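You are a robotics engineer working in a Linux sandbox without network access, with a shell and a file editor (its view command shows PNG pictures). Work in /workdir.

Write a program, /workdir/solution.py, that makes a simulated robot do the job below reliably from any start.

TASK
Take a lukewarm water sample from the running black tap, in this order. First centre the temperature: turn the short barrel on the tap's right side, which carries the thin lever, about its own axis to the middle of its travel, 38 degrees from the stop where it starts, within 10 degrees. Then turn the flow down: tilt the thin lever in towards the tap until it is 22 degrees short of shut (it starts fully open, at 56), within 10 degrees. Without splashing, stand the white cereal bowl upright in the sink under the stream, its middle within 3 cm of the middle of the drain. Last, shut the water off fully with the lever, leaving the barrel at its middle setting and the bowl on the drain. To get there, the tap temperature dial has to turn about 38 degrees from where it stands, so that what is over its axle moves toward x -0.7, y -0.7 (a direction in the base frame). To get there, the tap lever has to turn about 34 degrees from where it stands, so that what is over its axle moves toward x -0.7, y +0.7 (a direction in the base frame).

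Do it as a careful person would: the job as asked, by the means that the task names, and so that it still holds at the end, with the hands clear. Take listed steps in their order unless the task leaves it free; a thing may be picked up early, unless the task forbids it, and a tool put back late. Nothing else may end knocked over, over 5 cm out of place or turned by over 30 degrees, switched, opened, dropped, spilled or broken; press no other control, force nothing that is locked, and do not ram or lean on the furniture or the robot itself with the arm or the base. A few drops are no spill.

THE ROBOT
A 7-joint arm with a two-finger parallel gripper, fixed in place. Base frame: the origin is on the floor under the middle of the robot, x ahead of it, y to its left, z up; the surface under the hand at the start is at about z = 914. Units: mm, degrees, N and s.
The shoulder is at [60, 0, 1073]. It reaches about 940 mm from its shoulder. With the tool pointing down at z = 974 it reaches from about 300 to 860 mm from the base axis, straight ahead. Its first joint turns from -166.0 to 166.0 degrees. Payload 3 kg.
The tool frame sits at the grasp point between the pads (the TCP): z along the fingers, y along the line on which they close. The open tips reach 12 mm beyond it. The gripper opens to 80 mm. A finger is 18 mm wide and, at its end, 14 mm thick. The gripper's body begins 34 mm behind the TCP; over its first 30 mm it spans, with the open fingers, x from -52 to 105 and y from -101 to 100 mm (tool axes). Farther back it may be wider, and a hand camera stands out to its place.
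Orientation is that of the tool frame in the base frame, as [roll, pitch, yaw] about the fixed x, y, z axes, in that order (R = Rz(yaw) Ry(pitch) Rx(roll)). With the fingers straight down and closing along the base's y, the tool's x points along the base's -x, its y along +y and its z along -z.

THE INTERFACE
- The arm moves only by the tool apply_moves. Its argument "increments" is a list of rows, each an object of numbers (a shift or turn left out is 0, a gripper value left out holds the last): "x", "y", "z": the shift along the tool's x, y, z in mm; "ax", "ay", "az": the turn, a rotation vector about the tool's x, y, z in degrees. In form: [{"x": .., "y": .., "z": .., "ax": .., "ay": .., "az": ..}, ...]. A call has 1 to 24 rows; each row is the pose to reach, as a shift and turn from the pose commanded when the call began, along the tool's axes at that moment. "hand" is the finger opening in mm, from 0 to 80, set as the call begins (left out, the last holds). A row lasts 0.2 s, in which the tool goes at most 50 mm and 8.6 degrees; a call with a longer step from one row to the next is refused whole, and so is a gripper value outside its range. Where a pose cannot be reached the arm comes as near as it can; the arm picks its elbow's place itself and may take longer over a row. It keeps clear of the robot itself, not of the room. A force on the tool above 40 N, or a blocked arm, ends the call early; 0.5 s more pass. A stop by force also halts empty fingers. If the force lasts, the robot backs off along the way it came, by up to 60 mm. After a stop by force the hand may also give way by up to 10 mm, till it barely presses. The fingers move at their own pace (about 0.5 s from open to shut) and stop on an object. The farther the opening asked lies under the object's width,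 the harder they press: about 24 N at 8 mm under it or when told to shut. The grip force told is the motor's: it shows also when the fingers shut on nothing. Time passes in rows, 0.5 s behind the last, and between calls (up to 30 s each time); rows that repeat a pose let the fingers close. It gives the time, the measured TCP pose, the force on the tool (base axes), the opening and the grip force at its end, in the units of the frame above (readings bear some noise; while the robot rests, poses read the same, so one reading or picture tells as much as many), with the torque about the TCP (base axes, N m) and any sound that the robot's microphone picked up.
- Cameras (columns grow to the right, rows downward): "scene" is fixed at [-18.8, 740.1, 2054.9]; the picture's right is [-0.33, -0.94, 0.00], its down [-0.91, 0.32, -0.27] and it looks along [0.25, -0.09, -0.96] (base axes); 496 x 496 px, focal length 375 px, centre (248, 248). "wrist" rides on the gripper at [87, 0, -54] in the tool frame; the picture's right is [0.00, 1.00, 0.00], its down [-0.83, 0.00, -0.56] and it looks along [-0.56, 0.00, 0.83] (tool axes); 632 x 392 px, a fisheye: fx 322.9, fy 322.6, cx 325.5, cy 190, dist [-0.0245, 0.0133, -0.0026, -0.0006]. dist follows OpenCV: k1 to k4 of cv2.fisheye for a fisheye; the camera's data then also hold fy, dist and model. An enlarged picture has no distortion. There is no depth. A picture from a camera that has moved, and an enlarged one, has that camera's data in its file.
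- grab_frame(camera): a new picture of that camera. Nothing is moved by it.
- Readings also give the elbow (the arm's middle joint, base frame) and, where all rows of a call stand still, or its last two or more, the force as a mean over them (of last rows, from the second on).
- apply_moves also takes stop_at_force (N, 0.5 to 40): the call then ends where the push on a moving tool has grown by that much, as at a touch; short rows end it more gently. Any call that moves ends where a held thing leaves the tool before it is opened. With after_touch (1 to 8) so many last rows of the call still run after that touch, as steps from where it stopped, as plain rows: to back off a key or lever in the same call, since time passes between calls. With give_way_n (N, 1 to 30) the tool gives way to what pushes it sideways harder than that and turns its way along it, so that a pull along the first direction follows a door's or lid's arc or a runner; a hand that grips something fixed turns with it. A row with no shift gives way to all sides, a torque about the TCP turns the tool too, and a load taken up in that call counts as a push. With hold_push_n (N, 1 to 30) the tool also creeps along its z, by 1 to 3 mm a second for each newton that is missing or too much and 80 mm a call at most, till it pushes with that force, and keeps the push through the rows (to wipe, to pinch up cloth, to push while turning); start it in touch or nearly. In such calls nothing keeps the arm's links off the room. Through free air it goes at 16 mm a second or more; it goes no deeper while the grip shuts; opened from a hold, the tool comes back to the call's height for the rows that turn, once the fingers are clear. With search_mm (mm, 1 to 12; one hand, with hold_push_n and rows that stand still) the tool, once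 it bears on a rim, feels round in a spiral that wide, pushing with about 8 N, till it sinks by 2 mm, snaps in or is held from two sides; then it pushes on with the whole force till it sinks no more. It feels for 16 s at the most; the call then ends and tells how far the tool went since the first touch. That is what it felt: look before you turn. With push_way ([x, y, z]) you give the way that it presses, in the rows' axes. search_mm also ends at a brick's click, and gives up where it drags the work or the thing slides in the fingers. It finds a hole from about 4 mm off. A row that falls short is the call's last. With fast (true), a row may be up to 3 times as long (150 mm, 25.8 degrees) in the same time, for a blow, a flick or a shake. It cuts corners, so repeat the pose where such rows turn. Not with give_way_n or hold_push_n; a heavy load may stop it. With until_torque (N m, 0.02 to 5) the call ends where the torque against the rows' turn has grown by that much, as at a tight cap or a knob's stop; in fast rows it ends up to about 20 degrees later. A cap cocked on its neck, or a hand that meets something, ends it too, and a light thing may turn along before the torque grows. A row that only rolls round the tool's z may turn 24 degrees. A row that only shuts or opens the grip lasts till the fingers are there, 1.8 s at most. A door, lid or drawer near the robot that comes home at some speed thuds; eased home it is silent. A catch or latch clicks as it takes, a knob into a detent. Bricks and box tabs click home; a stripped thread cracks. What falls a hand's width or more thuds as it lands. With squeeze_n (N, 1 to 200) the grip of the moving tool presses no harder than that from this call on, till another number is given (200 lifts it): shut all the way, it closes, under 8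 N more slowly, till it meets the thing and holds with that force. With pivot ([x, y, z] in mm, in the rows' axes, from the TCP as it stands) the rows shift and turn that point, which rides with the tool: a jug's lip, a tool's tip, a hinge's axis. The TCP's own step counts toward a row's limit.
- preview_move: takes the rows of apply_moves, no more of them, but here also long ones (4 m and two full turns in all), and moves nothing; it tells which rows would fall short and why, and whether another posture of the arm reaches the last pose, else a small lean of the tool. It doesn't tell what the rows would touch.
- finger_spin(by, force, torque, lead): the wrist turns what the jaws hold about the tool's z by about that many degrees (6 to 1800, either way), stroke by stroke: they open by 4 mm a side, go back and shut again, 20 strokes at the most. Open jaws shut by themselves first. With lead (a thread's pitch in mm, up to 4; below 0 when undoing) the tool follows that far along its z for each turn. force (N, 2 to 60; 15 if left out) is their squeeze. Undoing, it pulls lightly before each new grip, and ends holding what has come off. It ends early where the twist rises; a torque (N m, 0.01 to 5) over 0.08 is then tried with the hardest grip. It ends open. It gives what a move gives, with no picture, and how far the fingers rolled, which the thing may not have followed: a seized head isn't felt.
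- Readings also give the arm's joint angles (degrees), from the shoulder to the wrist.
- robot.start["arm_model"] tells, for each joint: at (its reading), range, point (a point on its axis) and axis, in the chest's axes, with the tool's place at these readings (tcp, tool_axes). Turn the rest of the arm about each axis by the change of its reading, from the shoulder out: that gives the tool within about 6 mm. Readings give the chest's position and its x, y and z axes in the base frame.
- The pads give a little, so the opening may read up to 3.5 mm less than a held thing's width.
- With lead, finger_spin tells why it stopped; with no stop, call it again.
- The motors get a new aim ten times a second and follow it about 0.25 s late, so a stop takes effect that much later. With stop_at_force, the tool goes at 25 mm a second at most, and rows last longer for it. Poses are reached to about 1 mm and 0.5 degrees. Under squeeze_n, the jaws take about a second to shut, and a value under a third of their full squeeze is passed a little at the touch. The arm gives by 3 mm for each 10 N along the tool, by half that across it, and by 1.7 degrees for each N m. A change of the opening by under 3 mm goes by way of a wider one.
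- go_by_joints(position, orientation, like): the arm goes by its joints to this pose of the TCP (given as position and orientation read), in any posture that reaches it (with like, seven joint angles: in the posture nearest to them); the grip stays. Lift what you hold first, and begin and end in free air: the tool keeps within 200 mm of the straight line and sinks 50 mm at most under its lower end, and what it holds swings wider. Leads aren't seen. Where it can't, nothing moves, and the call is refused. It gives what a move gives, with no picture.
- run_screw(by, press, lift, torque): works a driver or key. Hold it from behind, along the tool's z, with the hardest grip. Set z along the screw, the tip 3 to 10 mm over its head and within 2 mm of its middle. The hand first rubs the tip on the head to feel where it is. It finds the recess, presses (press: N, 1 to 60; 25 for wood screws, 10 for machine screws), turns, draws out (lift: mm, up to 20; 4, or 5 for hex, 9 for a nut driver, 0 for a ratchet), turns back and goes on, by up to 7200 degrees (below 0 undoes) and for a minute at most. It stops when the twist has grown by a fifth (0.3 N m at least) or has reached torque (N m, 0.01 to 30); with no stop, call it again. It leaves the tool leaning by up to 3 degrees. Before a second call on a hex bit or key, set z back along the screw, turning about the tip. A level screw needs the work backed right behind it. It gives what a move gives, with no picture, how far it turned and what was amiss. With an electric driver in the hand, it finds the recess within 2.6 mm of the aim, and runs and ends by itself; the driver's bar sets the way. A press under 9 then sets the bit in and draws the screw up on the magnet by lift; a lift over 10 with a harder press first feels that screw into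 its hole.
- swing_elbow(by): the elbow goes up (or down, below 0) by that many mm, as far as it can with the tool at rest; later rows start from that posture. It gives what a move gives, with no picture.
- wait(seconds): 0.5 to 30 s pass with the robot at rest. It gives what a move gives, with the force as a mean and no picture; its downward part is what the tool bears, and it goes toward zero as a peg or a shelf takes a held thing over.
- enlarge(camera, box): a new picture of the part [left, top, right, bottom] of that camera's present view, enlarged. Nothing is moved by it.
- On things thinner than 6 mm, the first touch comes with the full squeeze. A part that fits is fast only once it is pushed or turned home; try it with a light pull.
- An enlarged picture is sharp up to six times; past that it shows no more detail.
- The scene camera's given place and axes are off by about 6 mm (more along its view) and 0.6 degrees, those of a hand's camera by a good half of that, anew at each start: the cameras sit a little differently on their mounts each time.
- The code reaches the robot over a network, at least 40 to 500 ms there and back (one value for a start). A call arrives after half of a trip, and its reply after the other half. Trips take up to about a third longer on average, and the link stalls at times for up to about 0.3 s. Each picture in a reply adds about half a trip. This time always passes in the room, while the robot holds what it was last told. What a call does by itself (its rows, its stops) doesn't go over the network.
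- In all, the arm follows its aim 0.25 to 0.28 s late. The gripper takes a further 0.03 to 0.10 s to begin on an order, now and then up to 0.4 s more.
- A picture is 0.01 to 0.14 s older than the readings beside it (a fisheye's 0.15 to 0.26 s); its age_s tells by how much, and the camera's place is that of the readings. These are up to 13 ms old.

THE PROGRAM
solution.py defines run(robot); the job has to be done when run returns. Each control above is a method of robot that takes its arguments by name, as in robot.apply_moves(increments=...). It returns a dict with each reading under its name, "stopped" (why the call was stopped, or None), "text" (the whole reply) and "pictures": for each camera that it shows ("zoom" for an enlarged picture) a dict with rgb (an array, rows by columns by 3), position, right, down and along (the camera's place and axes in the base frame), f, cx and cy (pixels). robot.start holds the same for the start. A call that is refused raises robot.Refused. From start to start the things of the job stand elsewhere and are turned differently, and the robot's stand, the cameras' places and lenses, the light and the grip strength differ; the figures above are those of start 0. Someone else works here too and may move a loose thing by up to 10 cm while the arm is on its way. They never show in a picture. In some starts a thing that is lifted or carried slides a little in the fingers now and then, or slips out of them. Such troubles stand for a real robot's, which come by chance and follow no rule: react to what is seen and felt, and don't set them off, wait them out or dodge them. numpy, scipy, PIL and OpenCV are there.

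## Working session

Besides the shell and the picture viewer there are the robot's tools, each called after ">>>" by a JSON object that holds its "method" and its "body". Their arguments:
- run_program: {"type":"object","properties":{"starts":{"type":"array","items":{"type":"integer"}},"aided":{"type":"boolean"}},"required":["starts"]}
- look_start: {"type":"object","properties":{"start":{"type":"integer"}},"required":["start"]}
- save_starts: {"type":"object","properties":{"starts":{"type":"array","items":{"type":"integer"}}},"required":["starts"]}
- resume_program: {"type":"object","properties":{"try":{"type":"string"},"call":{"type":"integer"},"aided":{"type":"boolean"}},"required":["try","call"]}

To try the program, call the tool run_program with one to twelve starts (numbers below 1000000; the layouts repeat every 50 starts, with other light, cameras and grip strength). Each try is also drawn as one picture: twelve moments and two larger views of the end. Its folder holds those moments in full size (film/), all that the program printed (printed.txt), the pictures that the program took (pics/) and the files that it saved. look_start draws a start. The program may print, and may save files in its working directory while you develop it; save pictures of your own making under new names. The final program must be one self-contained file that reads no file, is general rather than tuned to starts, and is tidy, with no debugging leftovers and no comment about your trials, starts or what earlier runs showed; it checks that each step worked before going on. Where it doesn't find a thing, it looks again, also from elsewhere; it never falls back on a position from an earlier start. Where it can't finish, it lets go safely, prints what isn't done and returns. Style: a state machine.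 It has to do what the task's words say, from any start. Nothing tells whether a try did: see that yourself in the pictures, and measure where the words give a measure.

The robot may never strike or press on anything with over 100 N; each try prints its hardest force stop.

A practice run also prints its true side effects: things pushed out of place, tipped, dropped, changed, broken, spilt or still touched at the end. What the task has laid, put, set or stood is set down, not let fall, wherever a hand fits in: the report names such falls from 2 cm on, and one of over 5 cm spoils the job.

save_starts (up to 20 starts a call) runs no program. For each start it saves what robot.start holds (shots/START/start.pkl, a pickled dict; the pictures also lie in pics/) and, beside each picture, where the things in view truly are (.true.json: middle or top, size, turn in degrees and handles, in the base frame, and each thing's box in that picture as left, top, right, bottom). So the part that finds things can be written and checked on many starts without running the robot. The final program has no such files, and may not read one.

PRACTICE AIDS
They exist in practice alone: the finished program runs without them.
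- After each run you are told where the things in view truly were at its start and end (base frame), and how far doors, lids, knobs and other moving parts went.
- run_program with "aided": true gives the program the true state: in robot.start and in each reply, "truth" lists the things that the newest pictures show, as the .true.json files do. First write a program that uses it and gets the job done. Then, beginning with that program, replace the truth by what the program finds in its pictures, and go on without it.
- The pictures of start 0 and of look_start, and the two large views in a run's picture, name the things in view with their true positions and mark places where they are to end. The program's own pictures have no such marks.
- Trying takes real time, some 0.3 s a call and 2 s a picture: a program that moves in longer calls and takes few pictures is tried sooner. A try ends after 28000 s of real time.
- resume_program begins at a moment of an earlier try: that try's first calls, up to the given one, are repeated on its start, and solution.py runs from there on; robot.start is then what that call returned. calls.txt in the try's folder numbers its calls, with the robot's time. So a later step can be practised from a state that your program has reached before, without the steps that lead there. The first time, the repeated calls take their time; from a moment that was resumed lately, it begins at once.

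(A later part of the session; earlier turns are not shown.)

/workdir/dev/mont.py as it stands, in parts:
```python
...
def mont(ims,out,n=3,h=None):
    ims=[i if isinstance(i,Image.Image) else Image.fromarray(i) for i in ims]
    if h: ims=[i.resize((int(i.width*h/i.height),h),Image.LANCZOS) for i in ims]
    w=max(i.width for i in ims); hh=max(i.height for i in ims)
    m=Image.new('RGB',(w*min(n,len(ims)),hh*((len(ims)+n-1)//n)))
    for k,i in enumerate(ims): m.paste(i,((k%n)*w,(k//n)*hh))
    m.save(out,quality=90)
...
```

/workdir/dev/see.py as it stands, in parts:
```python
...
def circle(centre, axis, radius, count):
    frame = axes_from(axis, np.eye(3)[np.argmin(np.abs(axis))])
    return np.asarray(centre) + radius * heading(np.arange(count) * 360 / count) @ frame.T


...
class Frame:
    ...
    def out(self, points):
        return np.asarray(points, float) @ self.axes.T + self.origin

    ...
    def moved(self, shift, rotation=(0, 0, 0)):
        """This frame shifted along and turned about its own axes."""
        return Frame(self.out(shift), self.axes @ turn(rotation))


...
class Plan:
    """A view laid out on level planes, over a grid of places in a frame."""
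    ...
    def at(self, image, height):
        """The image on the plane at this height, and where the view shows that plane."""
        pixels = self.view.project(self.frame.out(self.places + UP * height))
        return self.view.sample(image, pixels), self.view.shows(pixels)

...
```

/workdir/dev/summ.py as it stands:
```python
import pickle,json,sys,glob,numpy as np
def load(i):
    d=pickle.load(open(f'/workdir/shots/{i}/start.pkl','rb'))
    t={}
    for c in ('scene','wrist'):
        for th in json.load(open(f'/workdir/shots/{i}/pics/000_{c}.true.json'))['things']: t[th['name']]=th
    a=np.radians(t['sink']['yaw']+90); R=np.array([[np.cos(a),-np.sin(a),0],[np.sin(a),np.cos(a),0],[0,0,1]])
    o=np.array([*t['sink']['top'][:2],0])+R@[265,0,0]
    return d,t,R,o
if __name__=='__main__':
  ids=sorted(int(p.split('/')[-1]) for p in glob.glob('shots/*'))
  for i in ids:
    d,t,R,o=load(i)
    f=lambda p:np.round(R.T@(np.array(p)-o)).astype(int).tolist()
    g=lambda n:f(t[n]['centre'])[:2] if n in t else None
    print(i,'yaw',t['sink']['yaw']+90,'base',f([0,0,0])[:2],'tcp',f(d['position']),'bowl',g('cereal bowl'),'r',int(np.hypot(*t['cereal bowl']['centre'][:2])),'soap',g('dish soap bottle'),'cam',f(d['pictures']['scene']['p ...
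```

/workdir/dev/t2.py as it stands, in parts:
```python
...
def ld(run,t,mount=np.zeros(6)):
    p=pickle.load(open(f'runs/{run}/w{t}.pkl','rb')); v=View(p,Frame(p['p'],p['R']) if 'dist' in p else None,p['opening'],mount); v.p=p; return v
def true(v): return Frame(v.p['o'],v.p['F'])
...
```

View /workdir/dev/a.jpg

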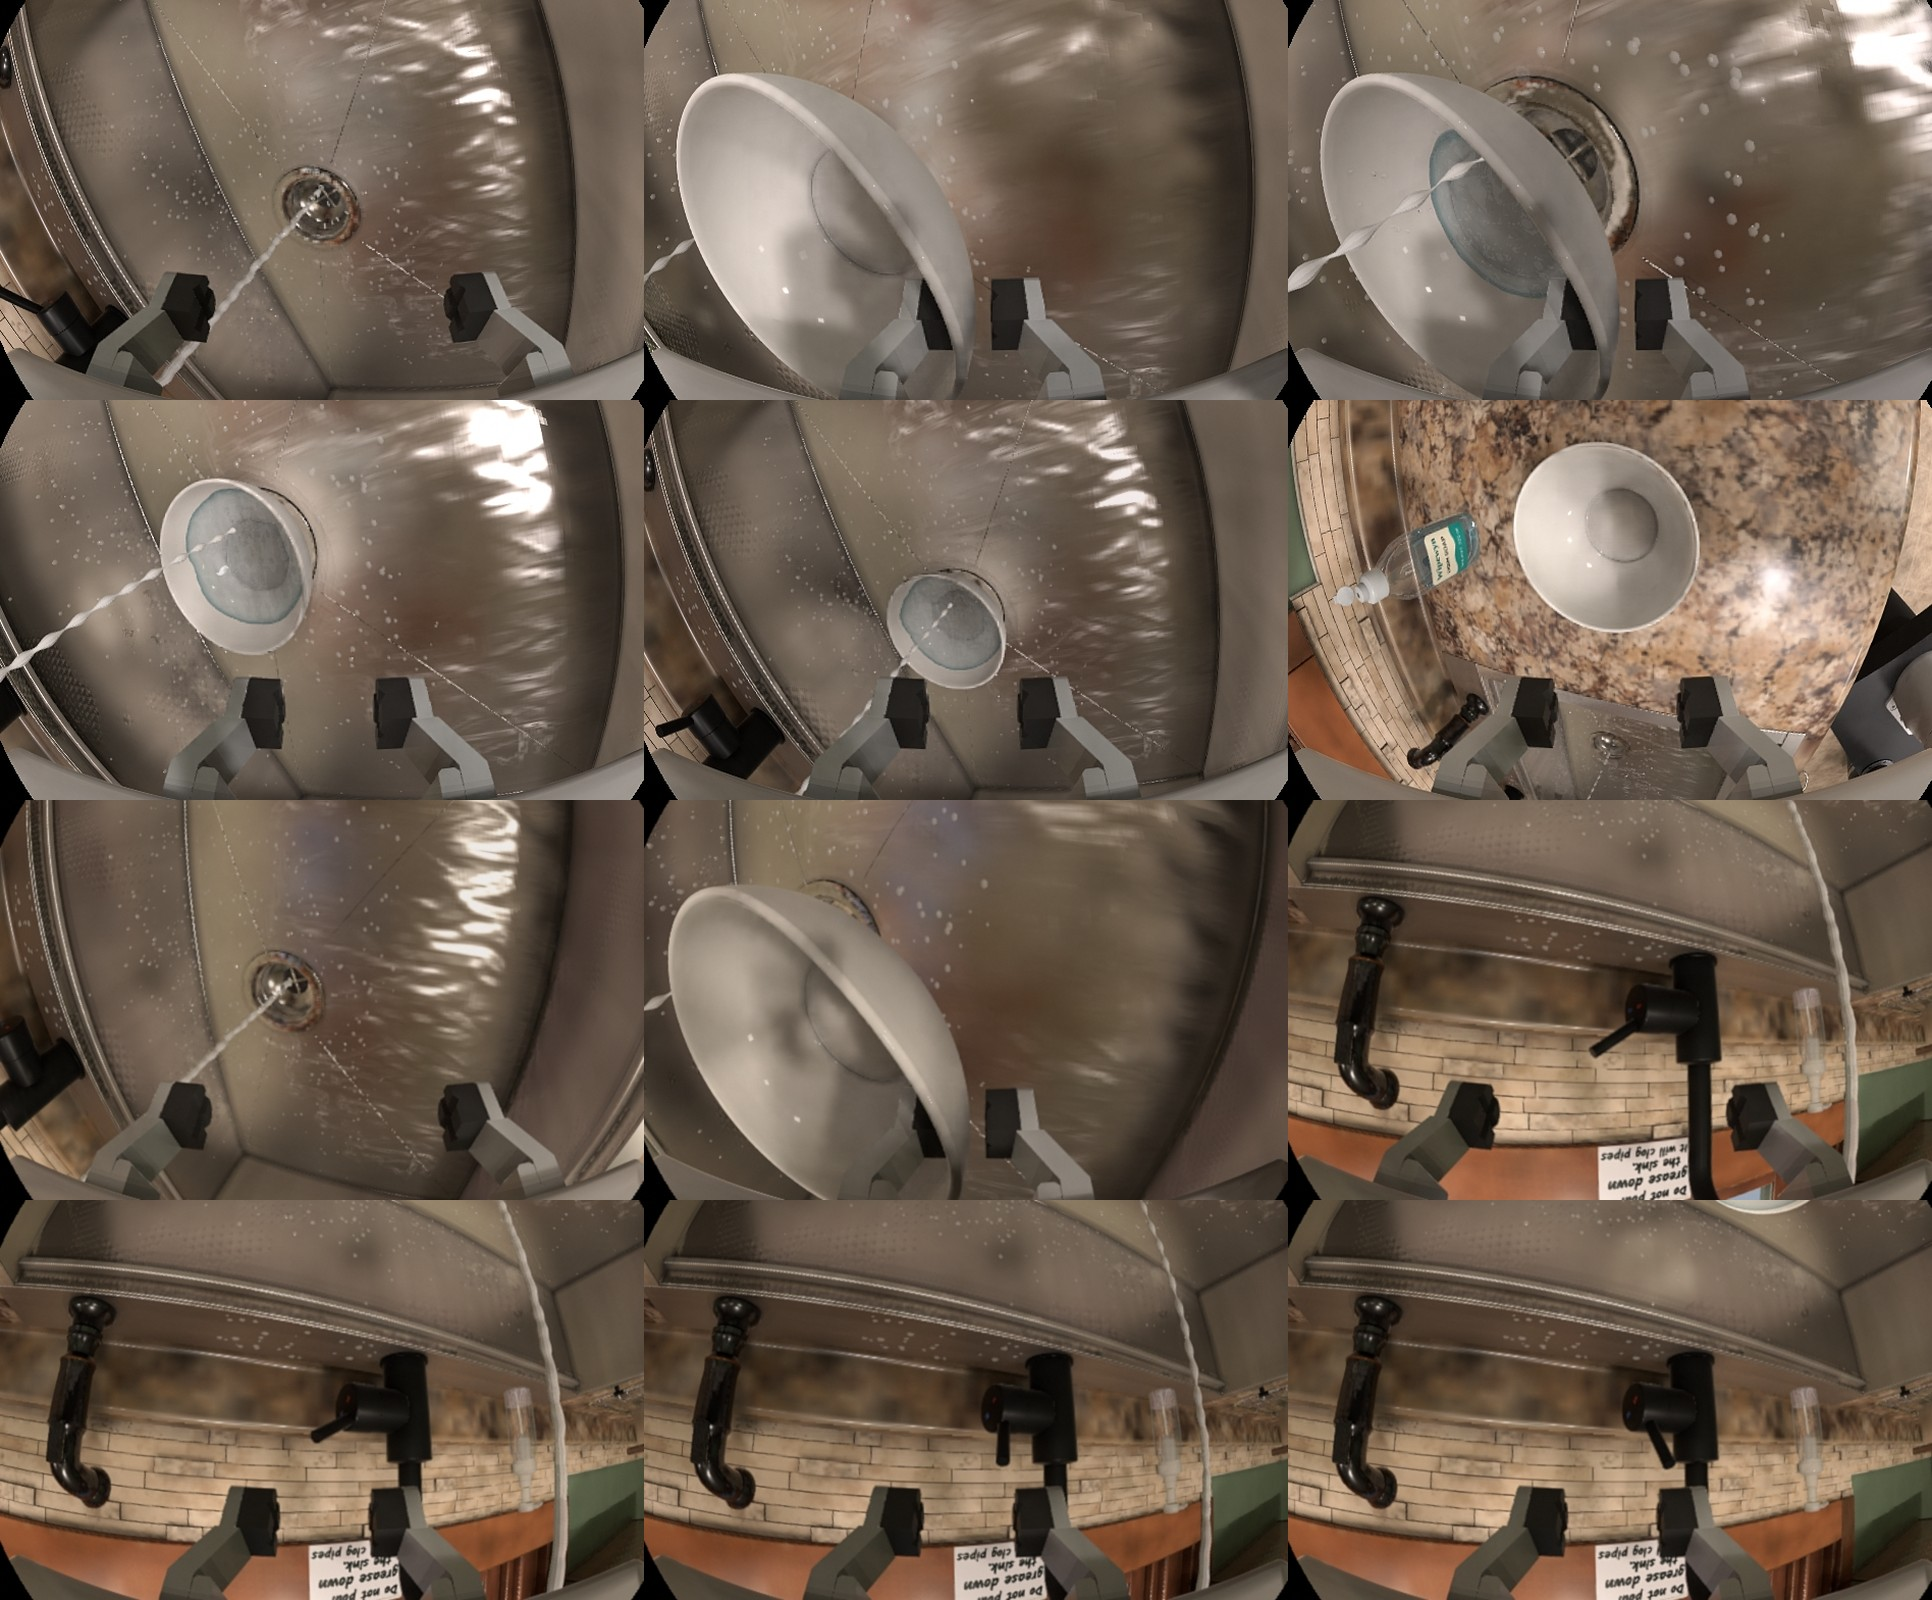

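```bash
cd /workdir; cat > dev/t8.py <<'E'
from t2 import *
import json
J=json.load(open('dev/cal.json')); out=[]
for run in ('012_start6','012_start4'):
  m=np.array(J['m'][run.split('start')[1]])
  for t in ('A','C','U','1a'):
    v=ld(run,t,m[:6]); T=true(v).moved([m[6],m[7],0])
    p=Plan(v,T,np.arange(-85,-245,-.5),np.arange(80,-80,-.5)); im,sh=p.at(v.rgb,695); im=np.clip(im*1.4,0,255).astype(np.uint8)
    for a in range(0,360,30):
        for r in (44,59): cv2.circle(im,(int(160+2*r*np.cos(np.radians(a))),int(160+2*r*np.sin(np.radians(a)))),1,(0,255,0),-1)
    out.append(im)
mont(out,'dev/a.jpg',4,420)
E
python3 dev/t8.py
```

```text
(no output)
```

View /workdir/dev/a.jpg

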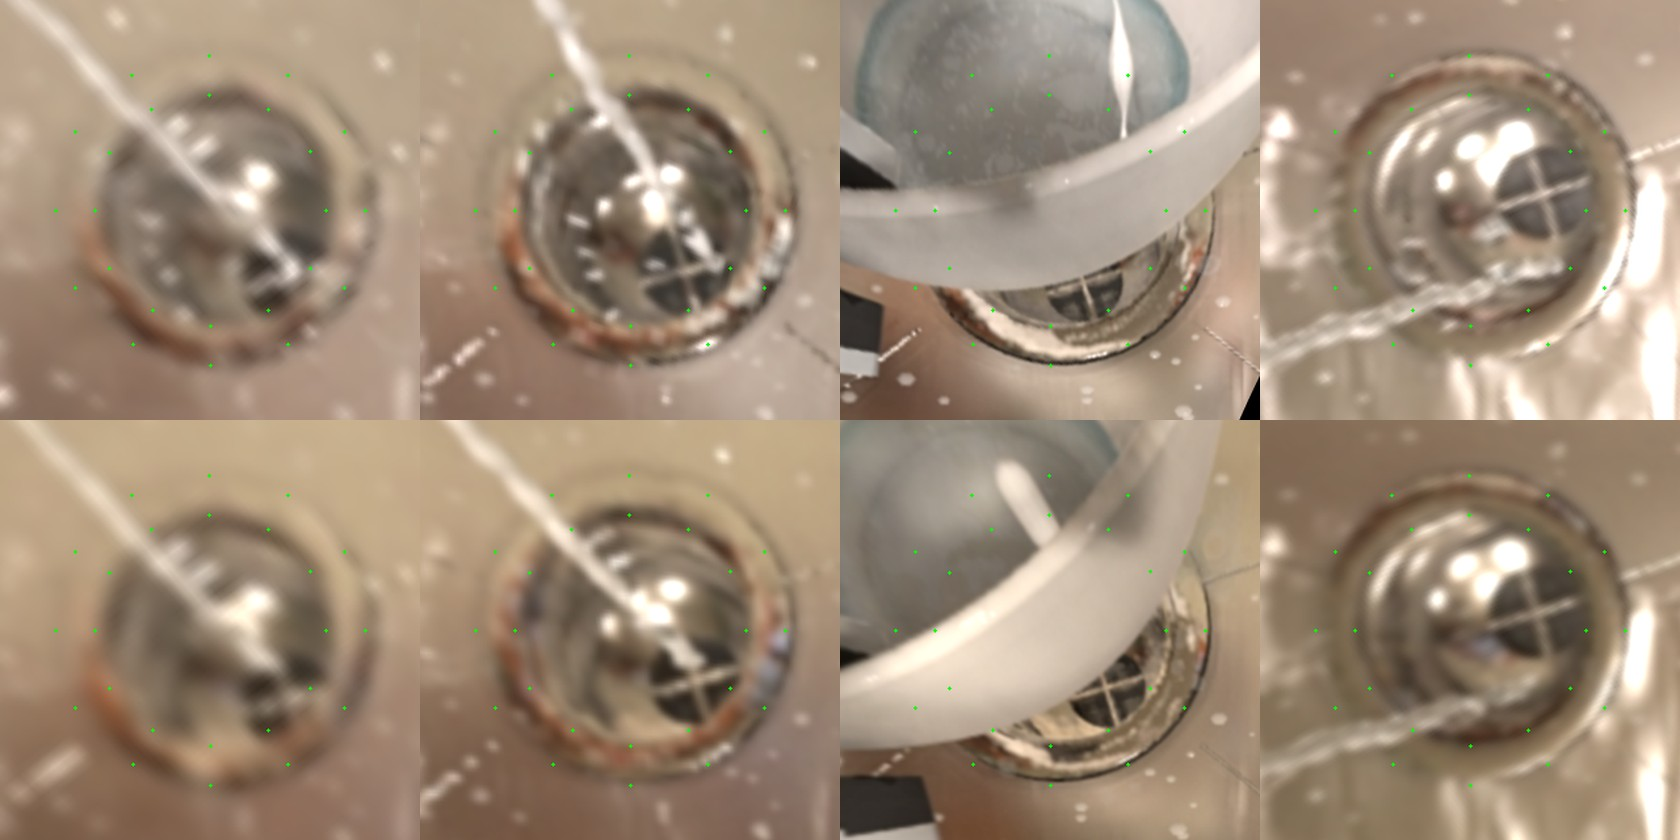

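```bash
cd /workdir; cat > dev/t9.py <<'E'
from t2 import *
from summ import load
for i in range(36):
    d,t,R,o=load(i); f=lambda p:np.round(R.T@(np.array(p)-o)).astype(int)
    b=f(t['cereal bowl']['centre'])[:2]; s=t.get('dish soap bottle'); j=f([60,0,0])[:2]
    print(i,'yaw',round(t['sink']['yaw']+90),'J1',j,'tcp',f(d['position']),'bowl',b,'rho',int(np.hypot(*(b-j))),'az',int(np.degrees(np.arctan2(*(b-j)[::-1]))),'soap rel',None if s is None else (f(s['centre'])[:2]-b,round(s['yaw']-t['sink']['yaw'])),'q7',d['joint angles'][6],[k for k in t if k not in('sink','cereal bowl','dish soap bottle','tap lever','tap temperature dial','flip lid','arrow card')])
print(d['arm_model']['range'])
E
python3 dev/t9.py | sed 's/array//g'
```

```text
0 yaw 45 J1 [-812 -492] tcp [-362 -675 1218] bowl [-343 -695] rho 511 az -23 soap rel (([270,  70]), 0) q7 22.8 []
1 yaw -45 J1 [-762 -457] tcp [-376 -526 1236] bowl [-468 -626] rho 339 az -29 soap rel (([296,  94]), 0) q7 -45.2 ['vase']
2 yaw 0 J1 [-645 -650] tcp [-398 -409 1201] bowl [-290 -535] rho 373 az 17 soap rel (([217, -87]), 0) q7 41.5 ['sprayer trigger']
3 yaw 0 J1 [-745 -500] tcp [-301 -275 1153] bowl [-267 -636] rho 496 az -15 soap rel (([132, 104]), 0) q7 26.8 ['sprayer trigger', 'side sprayer']
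4 yaw -45 J1 [-713 -607] tcp [-331 -326 1226] bowl [-359 -562] rho 356 az 7 soap rel (([286, 113]), 0) q7 -8.1 ['sprayer trigger', 'side sprayer', 'vase']
5 yaw 0 J1 [-695 -650] tcp [-416 -328 1203] bowl [-443 -618] rho 254 az 7 soap rel None q7 48.4 ['sprayer trigger']
6 yaw 45 J1 [-812 -393] tcp [-357 -358 1171] bowl [-266 -646] rho 601 az -24 soap rel (([193,  25]), 0) q7 49.0 ['sprayer trigger', 'side sprayer']
7 yaw 0 J1 [-795 -450] tcp [-498 -298 1210] bowl [-146 -633] rho 674 az -15 soap rel None q7 23.5 []
8 yaw 0 J1 [-695 -600] tcp [-381 -262 1238] bowl [-203 -558] rho 493 az 4 soap rel None q7 46.6 ['sprayer trigger', 'side sprayer']
9 yaw 0 J1 [-745 -500] tcp [-531  -12 1166] bowl [-453 -631] rho 320 az -24 soap rel None q7 66.3 []
10 yaw 45 J1 [-812 -293] tcp [-358 -224 1180] bowl [-218 -586] rho 662 az -26 soap rel (([145,  84]), 0) q7 53.1 ['sprayer trigger', 'side sprayer']
11 yaw 0 J1 [-695 -650] tcp [-590 -198 1182] bowl [-320 -500] rho 403 az 21 soap rel None q7 76.5 []
12 yaw 0 J1 [-695 -650] tcp [-503 -168 1188] bowl [-243 -553] rho 462 az 12 soap rel None q7 68.2 []
13 yaw -45 J1 [-713 -607] tcp [-490 -359 1180] bowl [-299 -571] rho 415 az 4 soap rel (([149,  39]), 0) q7 2.1 []
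14 yaw -45 J1 [-713 -558] tcp [-419 -177 1159] bowl [-465 -537] rho 248 az 4 soap rel None q7 7.2 ['sprayer trigger']
15 yaw 0 J1 [-645 -650] tcp [-340 -526 1226] bowl [-342 -587] rho 309 az 11 soap rel (([217,  55]), 0) q7 18.8 ['sprayer trigger']
16 yaw 0 J1 [-645 -650] tcp [-398 -186 1158] bowl [-352 -516] rho 322 az 24 soap rel None q7 62.0 ['sprayer trigger', 'side sprayer']
17 yaw 45 J1 [-812 -492] tcp [-462 -604 1203] bowl [-331 -623] rho 498 az -15 soap rel (([189,  91]), 0) q7 25.0 []
18 yaw 0 J1 [-645 -650] tcp [-251 -648 1235] bowl [-203 -626] rho 442 az 3 soap rel (([130, -11]), 0) q7 0.8 ['vase', 'sprayer trigger']
19 yaw 0 J1 [-695 -550] tcp [-612 -113 1174] bowl [-301 -478] rho 400 az 10 soap rel None q7 78.7 []
20 yaw 0 J1 [-695 -550] tcp [-369 -545 1151] bowl [-264 -497] rho 434 az 7 soap rel (([ 191, -103]), 0) q7 2.2 ['sprayer trigger']
21 yaw 0 J1 [-695 -600] tcp [-573  -81 1218] bowl [-332 -729] rho 385 az -19 soap rel None q7 76.8 []
22 yaw 0 J1 [-745 -500] tcp [-329 -661 1238] bowl [-356 -550] rho 392 az -7 soap rel (([352,  18]), 0) q7 -20.3 ['vase']
23 yaw 0 J1 [-745 -500] tcp [-608  -43 1243] bowl [-381 -645] rho 391 az -21 soap rel None q7 72.9 []
24 yaw 0 J1 [-645 -650] tcp [-380 -250 1257] bowl [-275 -544] rho 384 az 15 soap rel None q7 56.1 ['sprayer trigger']
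25 yaw 45 J1 [-812 -393] tcp [-417 -330 1214] bowl [-324 -709] rho 581 az -32 soap rel None q7 52.8 ['sprayer trigger']
26 yaw 0 J1 [-745 -500] tcp [-273 -374 1255] bowl [-330 -706] rho 463 az -26 soap rel (([257, 206]), 0) q7 14.6 ['sprayer trigger', 'vase', 'side sprayer']
27 yaw -45 J1 [-812 -407] tcp [-595 -165 1152] bowl [-240 -649] rho 621 az -22 soap rel None q7 4.1 []
28 yaw 0 J1 [-695 -600] tcp [-482 -225 1230] bowl [-274 -543] rho 424 az 7 soap rel None q7 59.7 []
29 yaw -45 J1 [-713 -607] tcp [-542 -292 1161] bowl [-283 -556] rho 433 az 6 soap rel None q7 15.4 []
30 yaw 0 J1 [-645 -650] tcp [-560 -199 1206] bowl [-219 -562] rho 434 az 11 soap rel None q7 78.8 []
31 yaw -90 J1 [-755 -590] tcp [-570 -140 1246] bowl [-323 -474] rho 447 az 15 soap rel None q7 -22.0 []
32 yaw 0 J1 [-695 -550] tcp [-527 -151 1253] bowl [-235 -496] rho 463 az 6 soap rel None q7 66.0 []
33 yaw -45 J1 [-763 -557] tcp [-635 -228 1159] bowl [-187 -704] rho 594 az -14 soap rel None q7 21.7 []
34 yaw -45 J1 [-812 -407] tcp [-421 -130 1186] bowl [-201 -680] rho 669 az -24 soap rel None q7 -9.3 []
35 yaw 0 J1 [-695 -600] tcp [-588 -110 1189] bowl [-419 -504] rho 292 az 19 soap rel None q7 77.5 []
[[-164.0, 164.0], [-99.0, 99.0], [-164.0, 164.0], [6.0, 174.0], [-164.0, 164.0], [-33.0, 179.0], [-209.0, 119.0]]
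```

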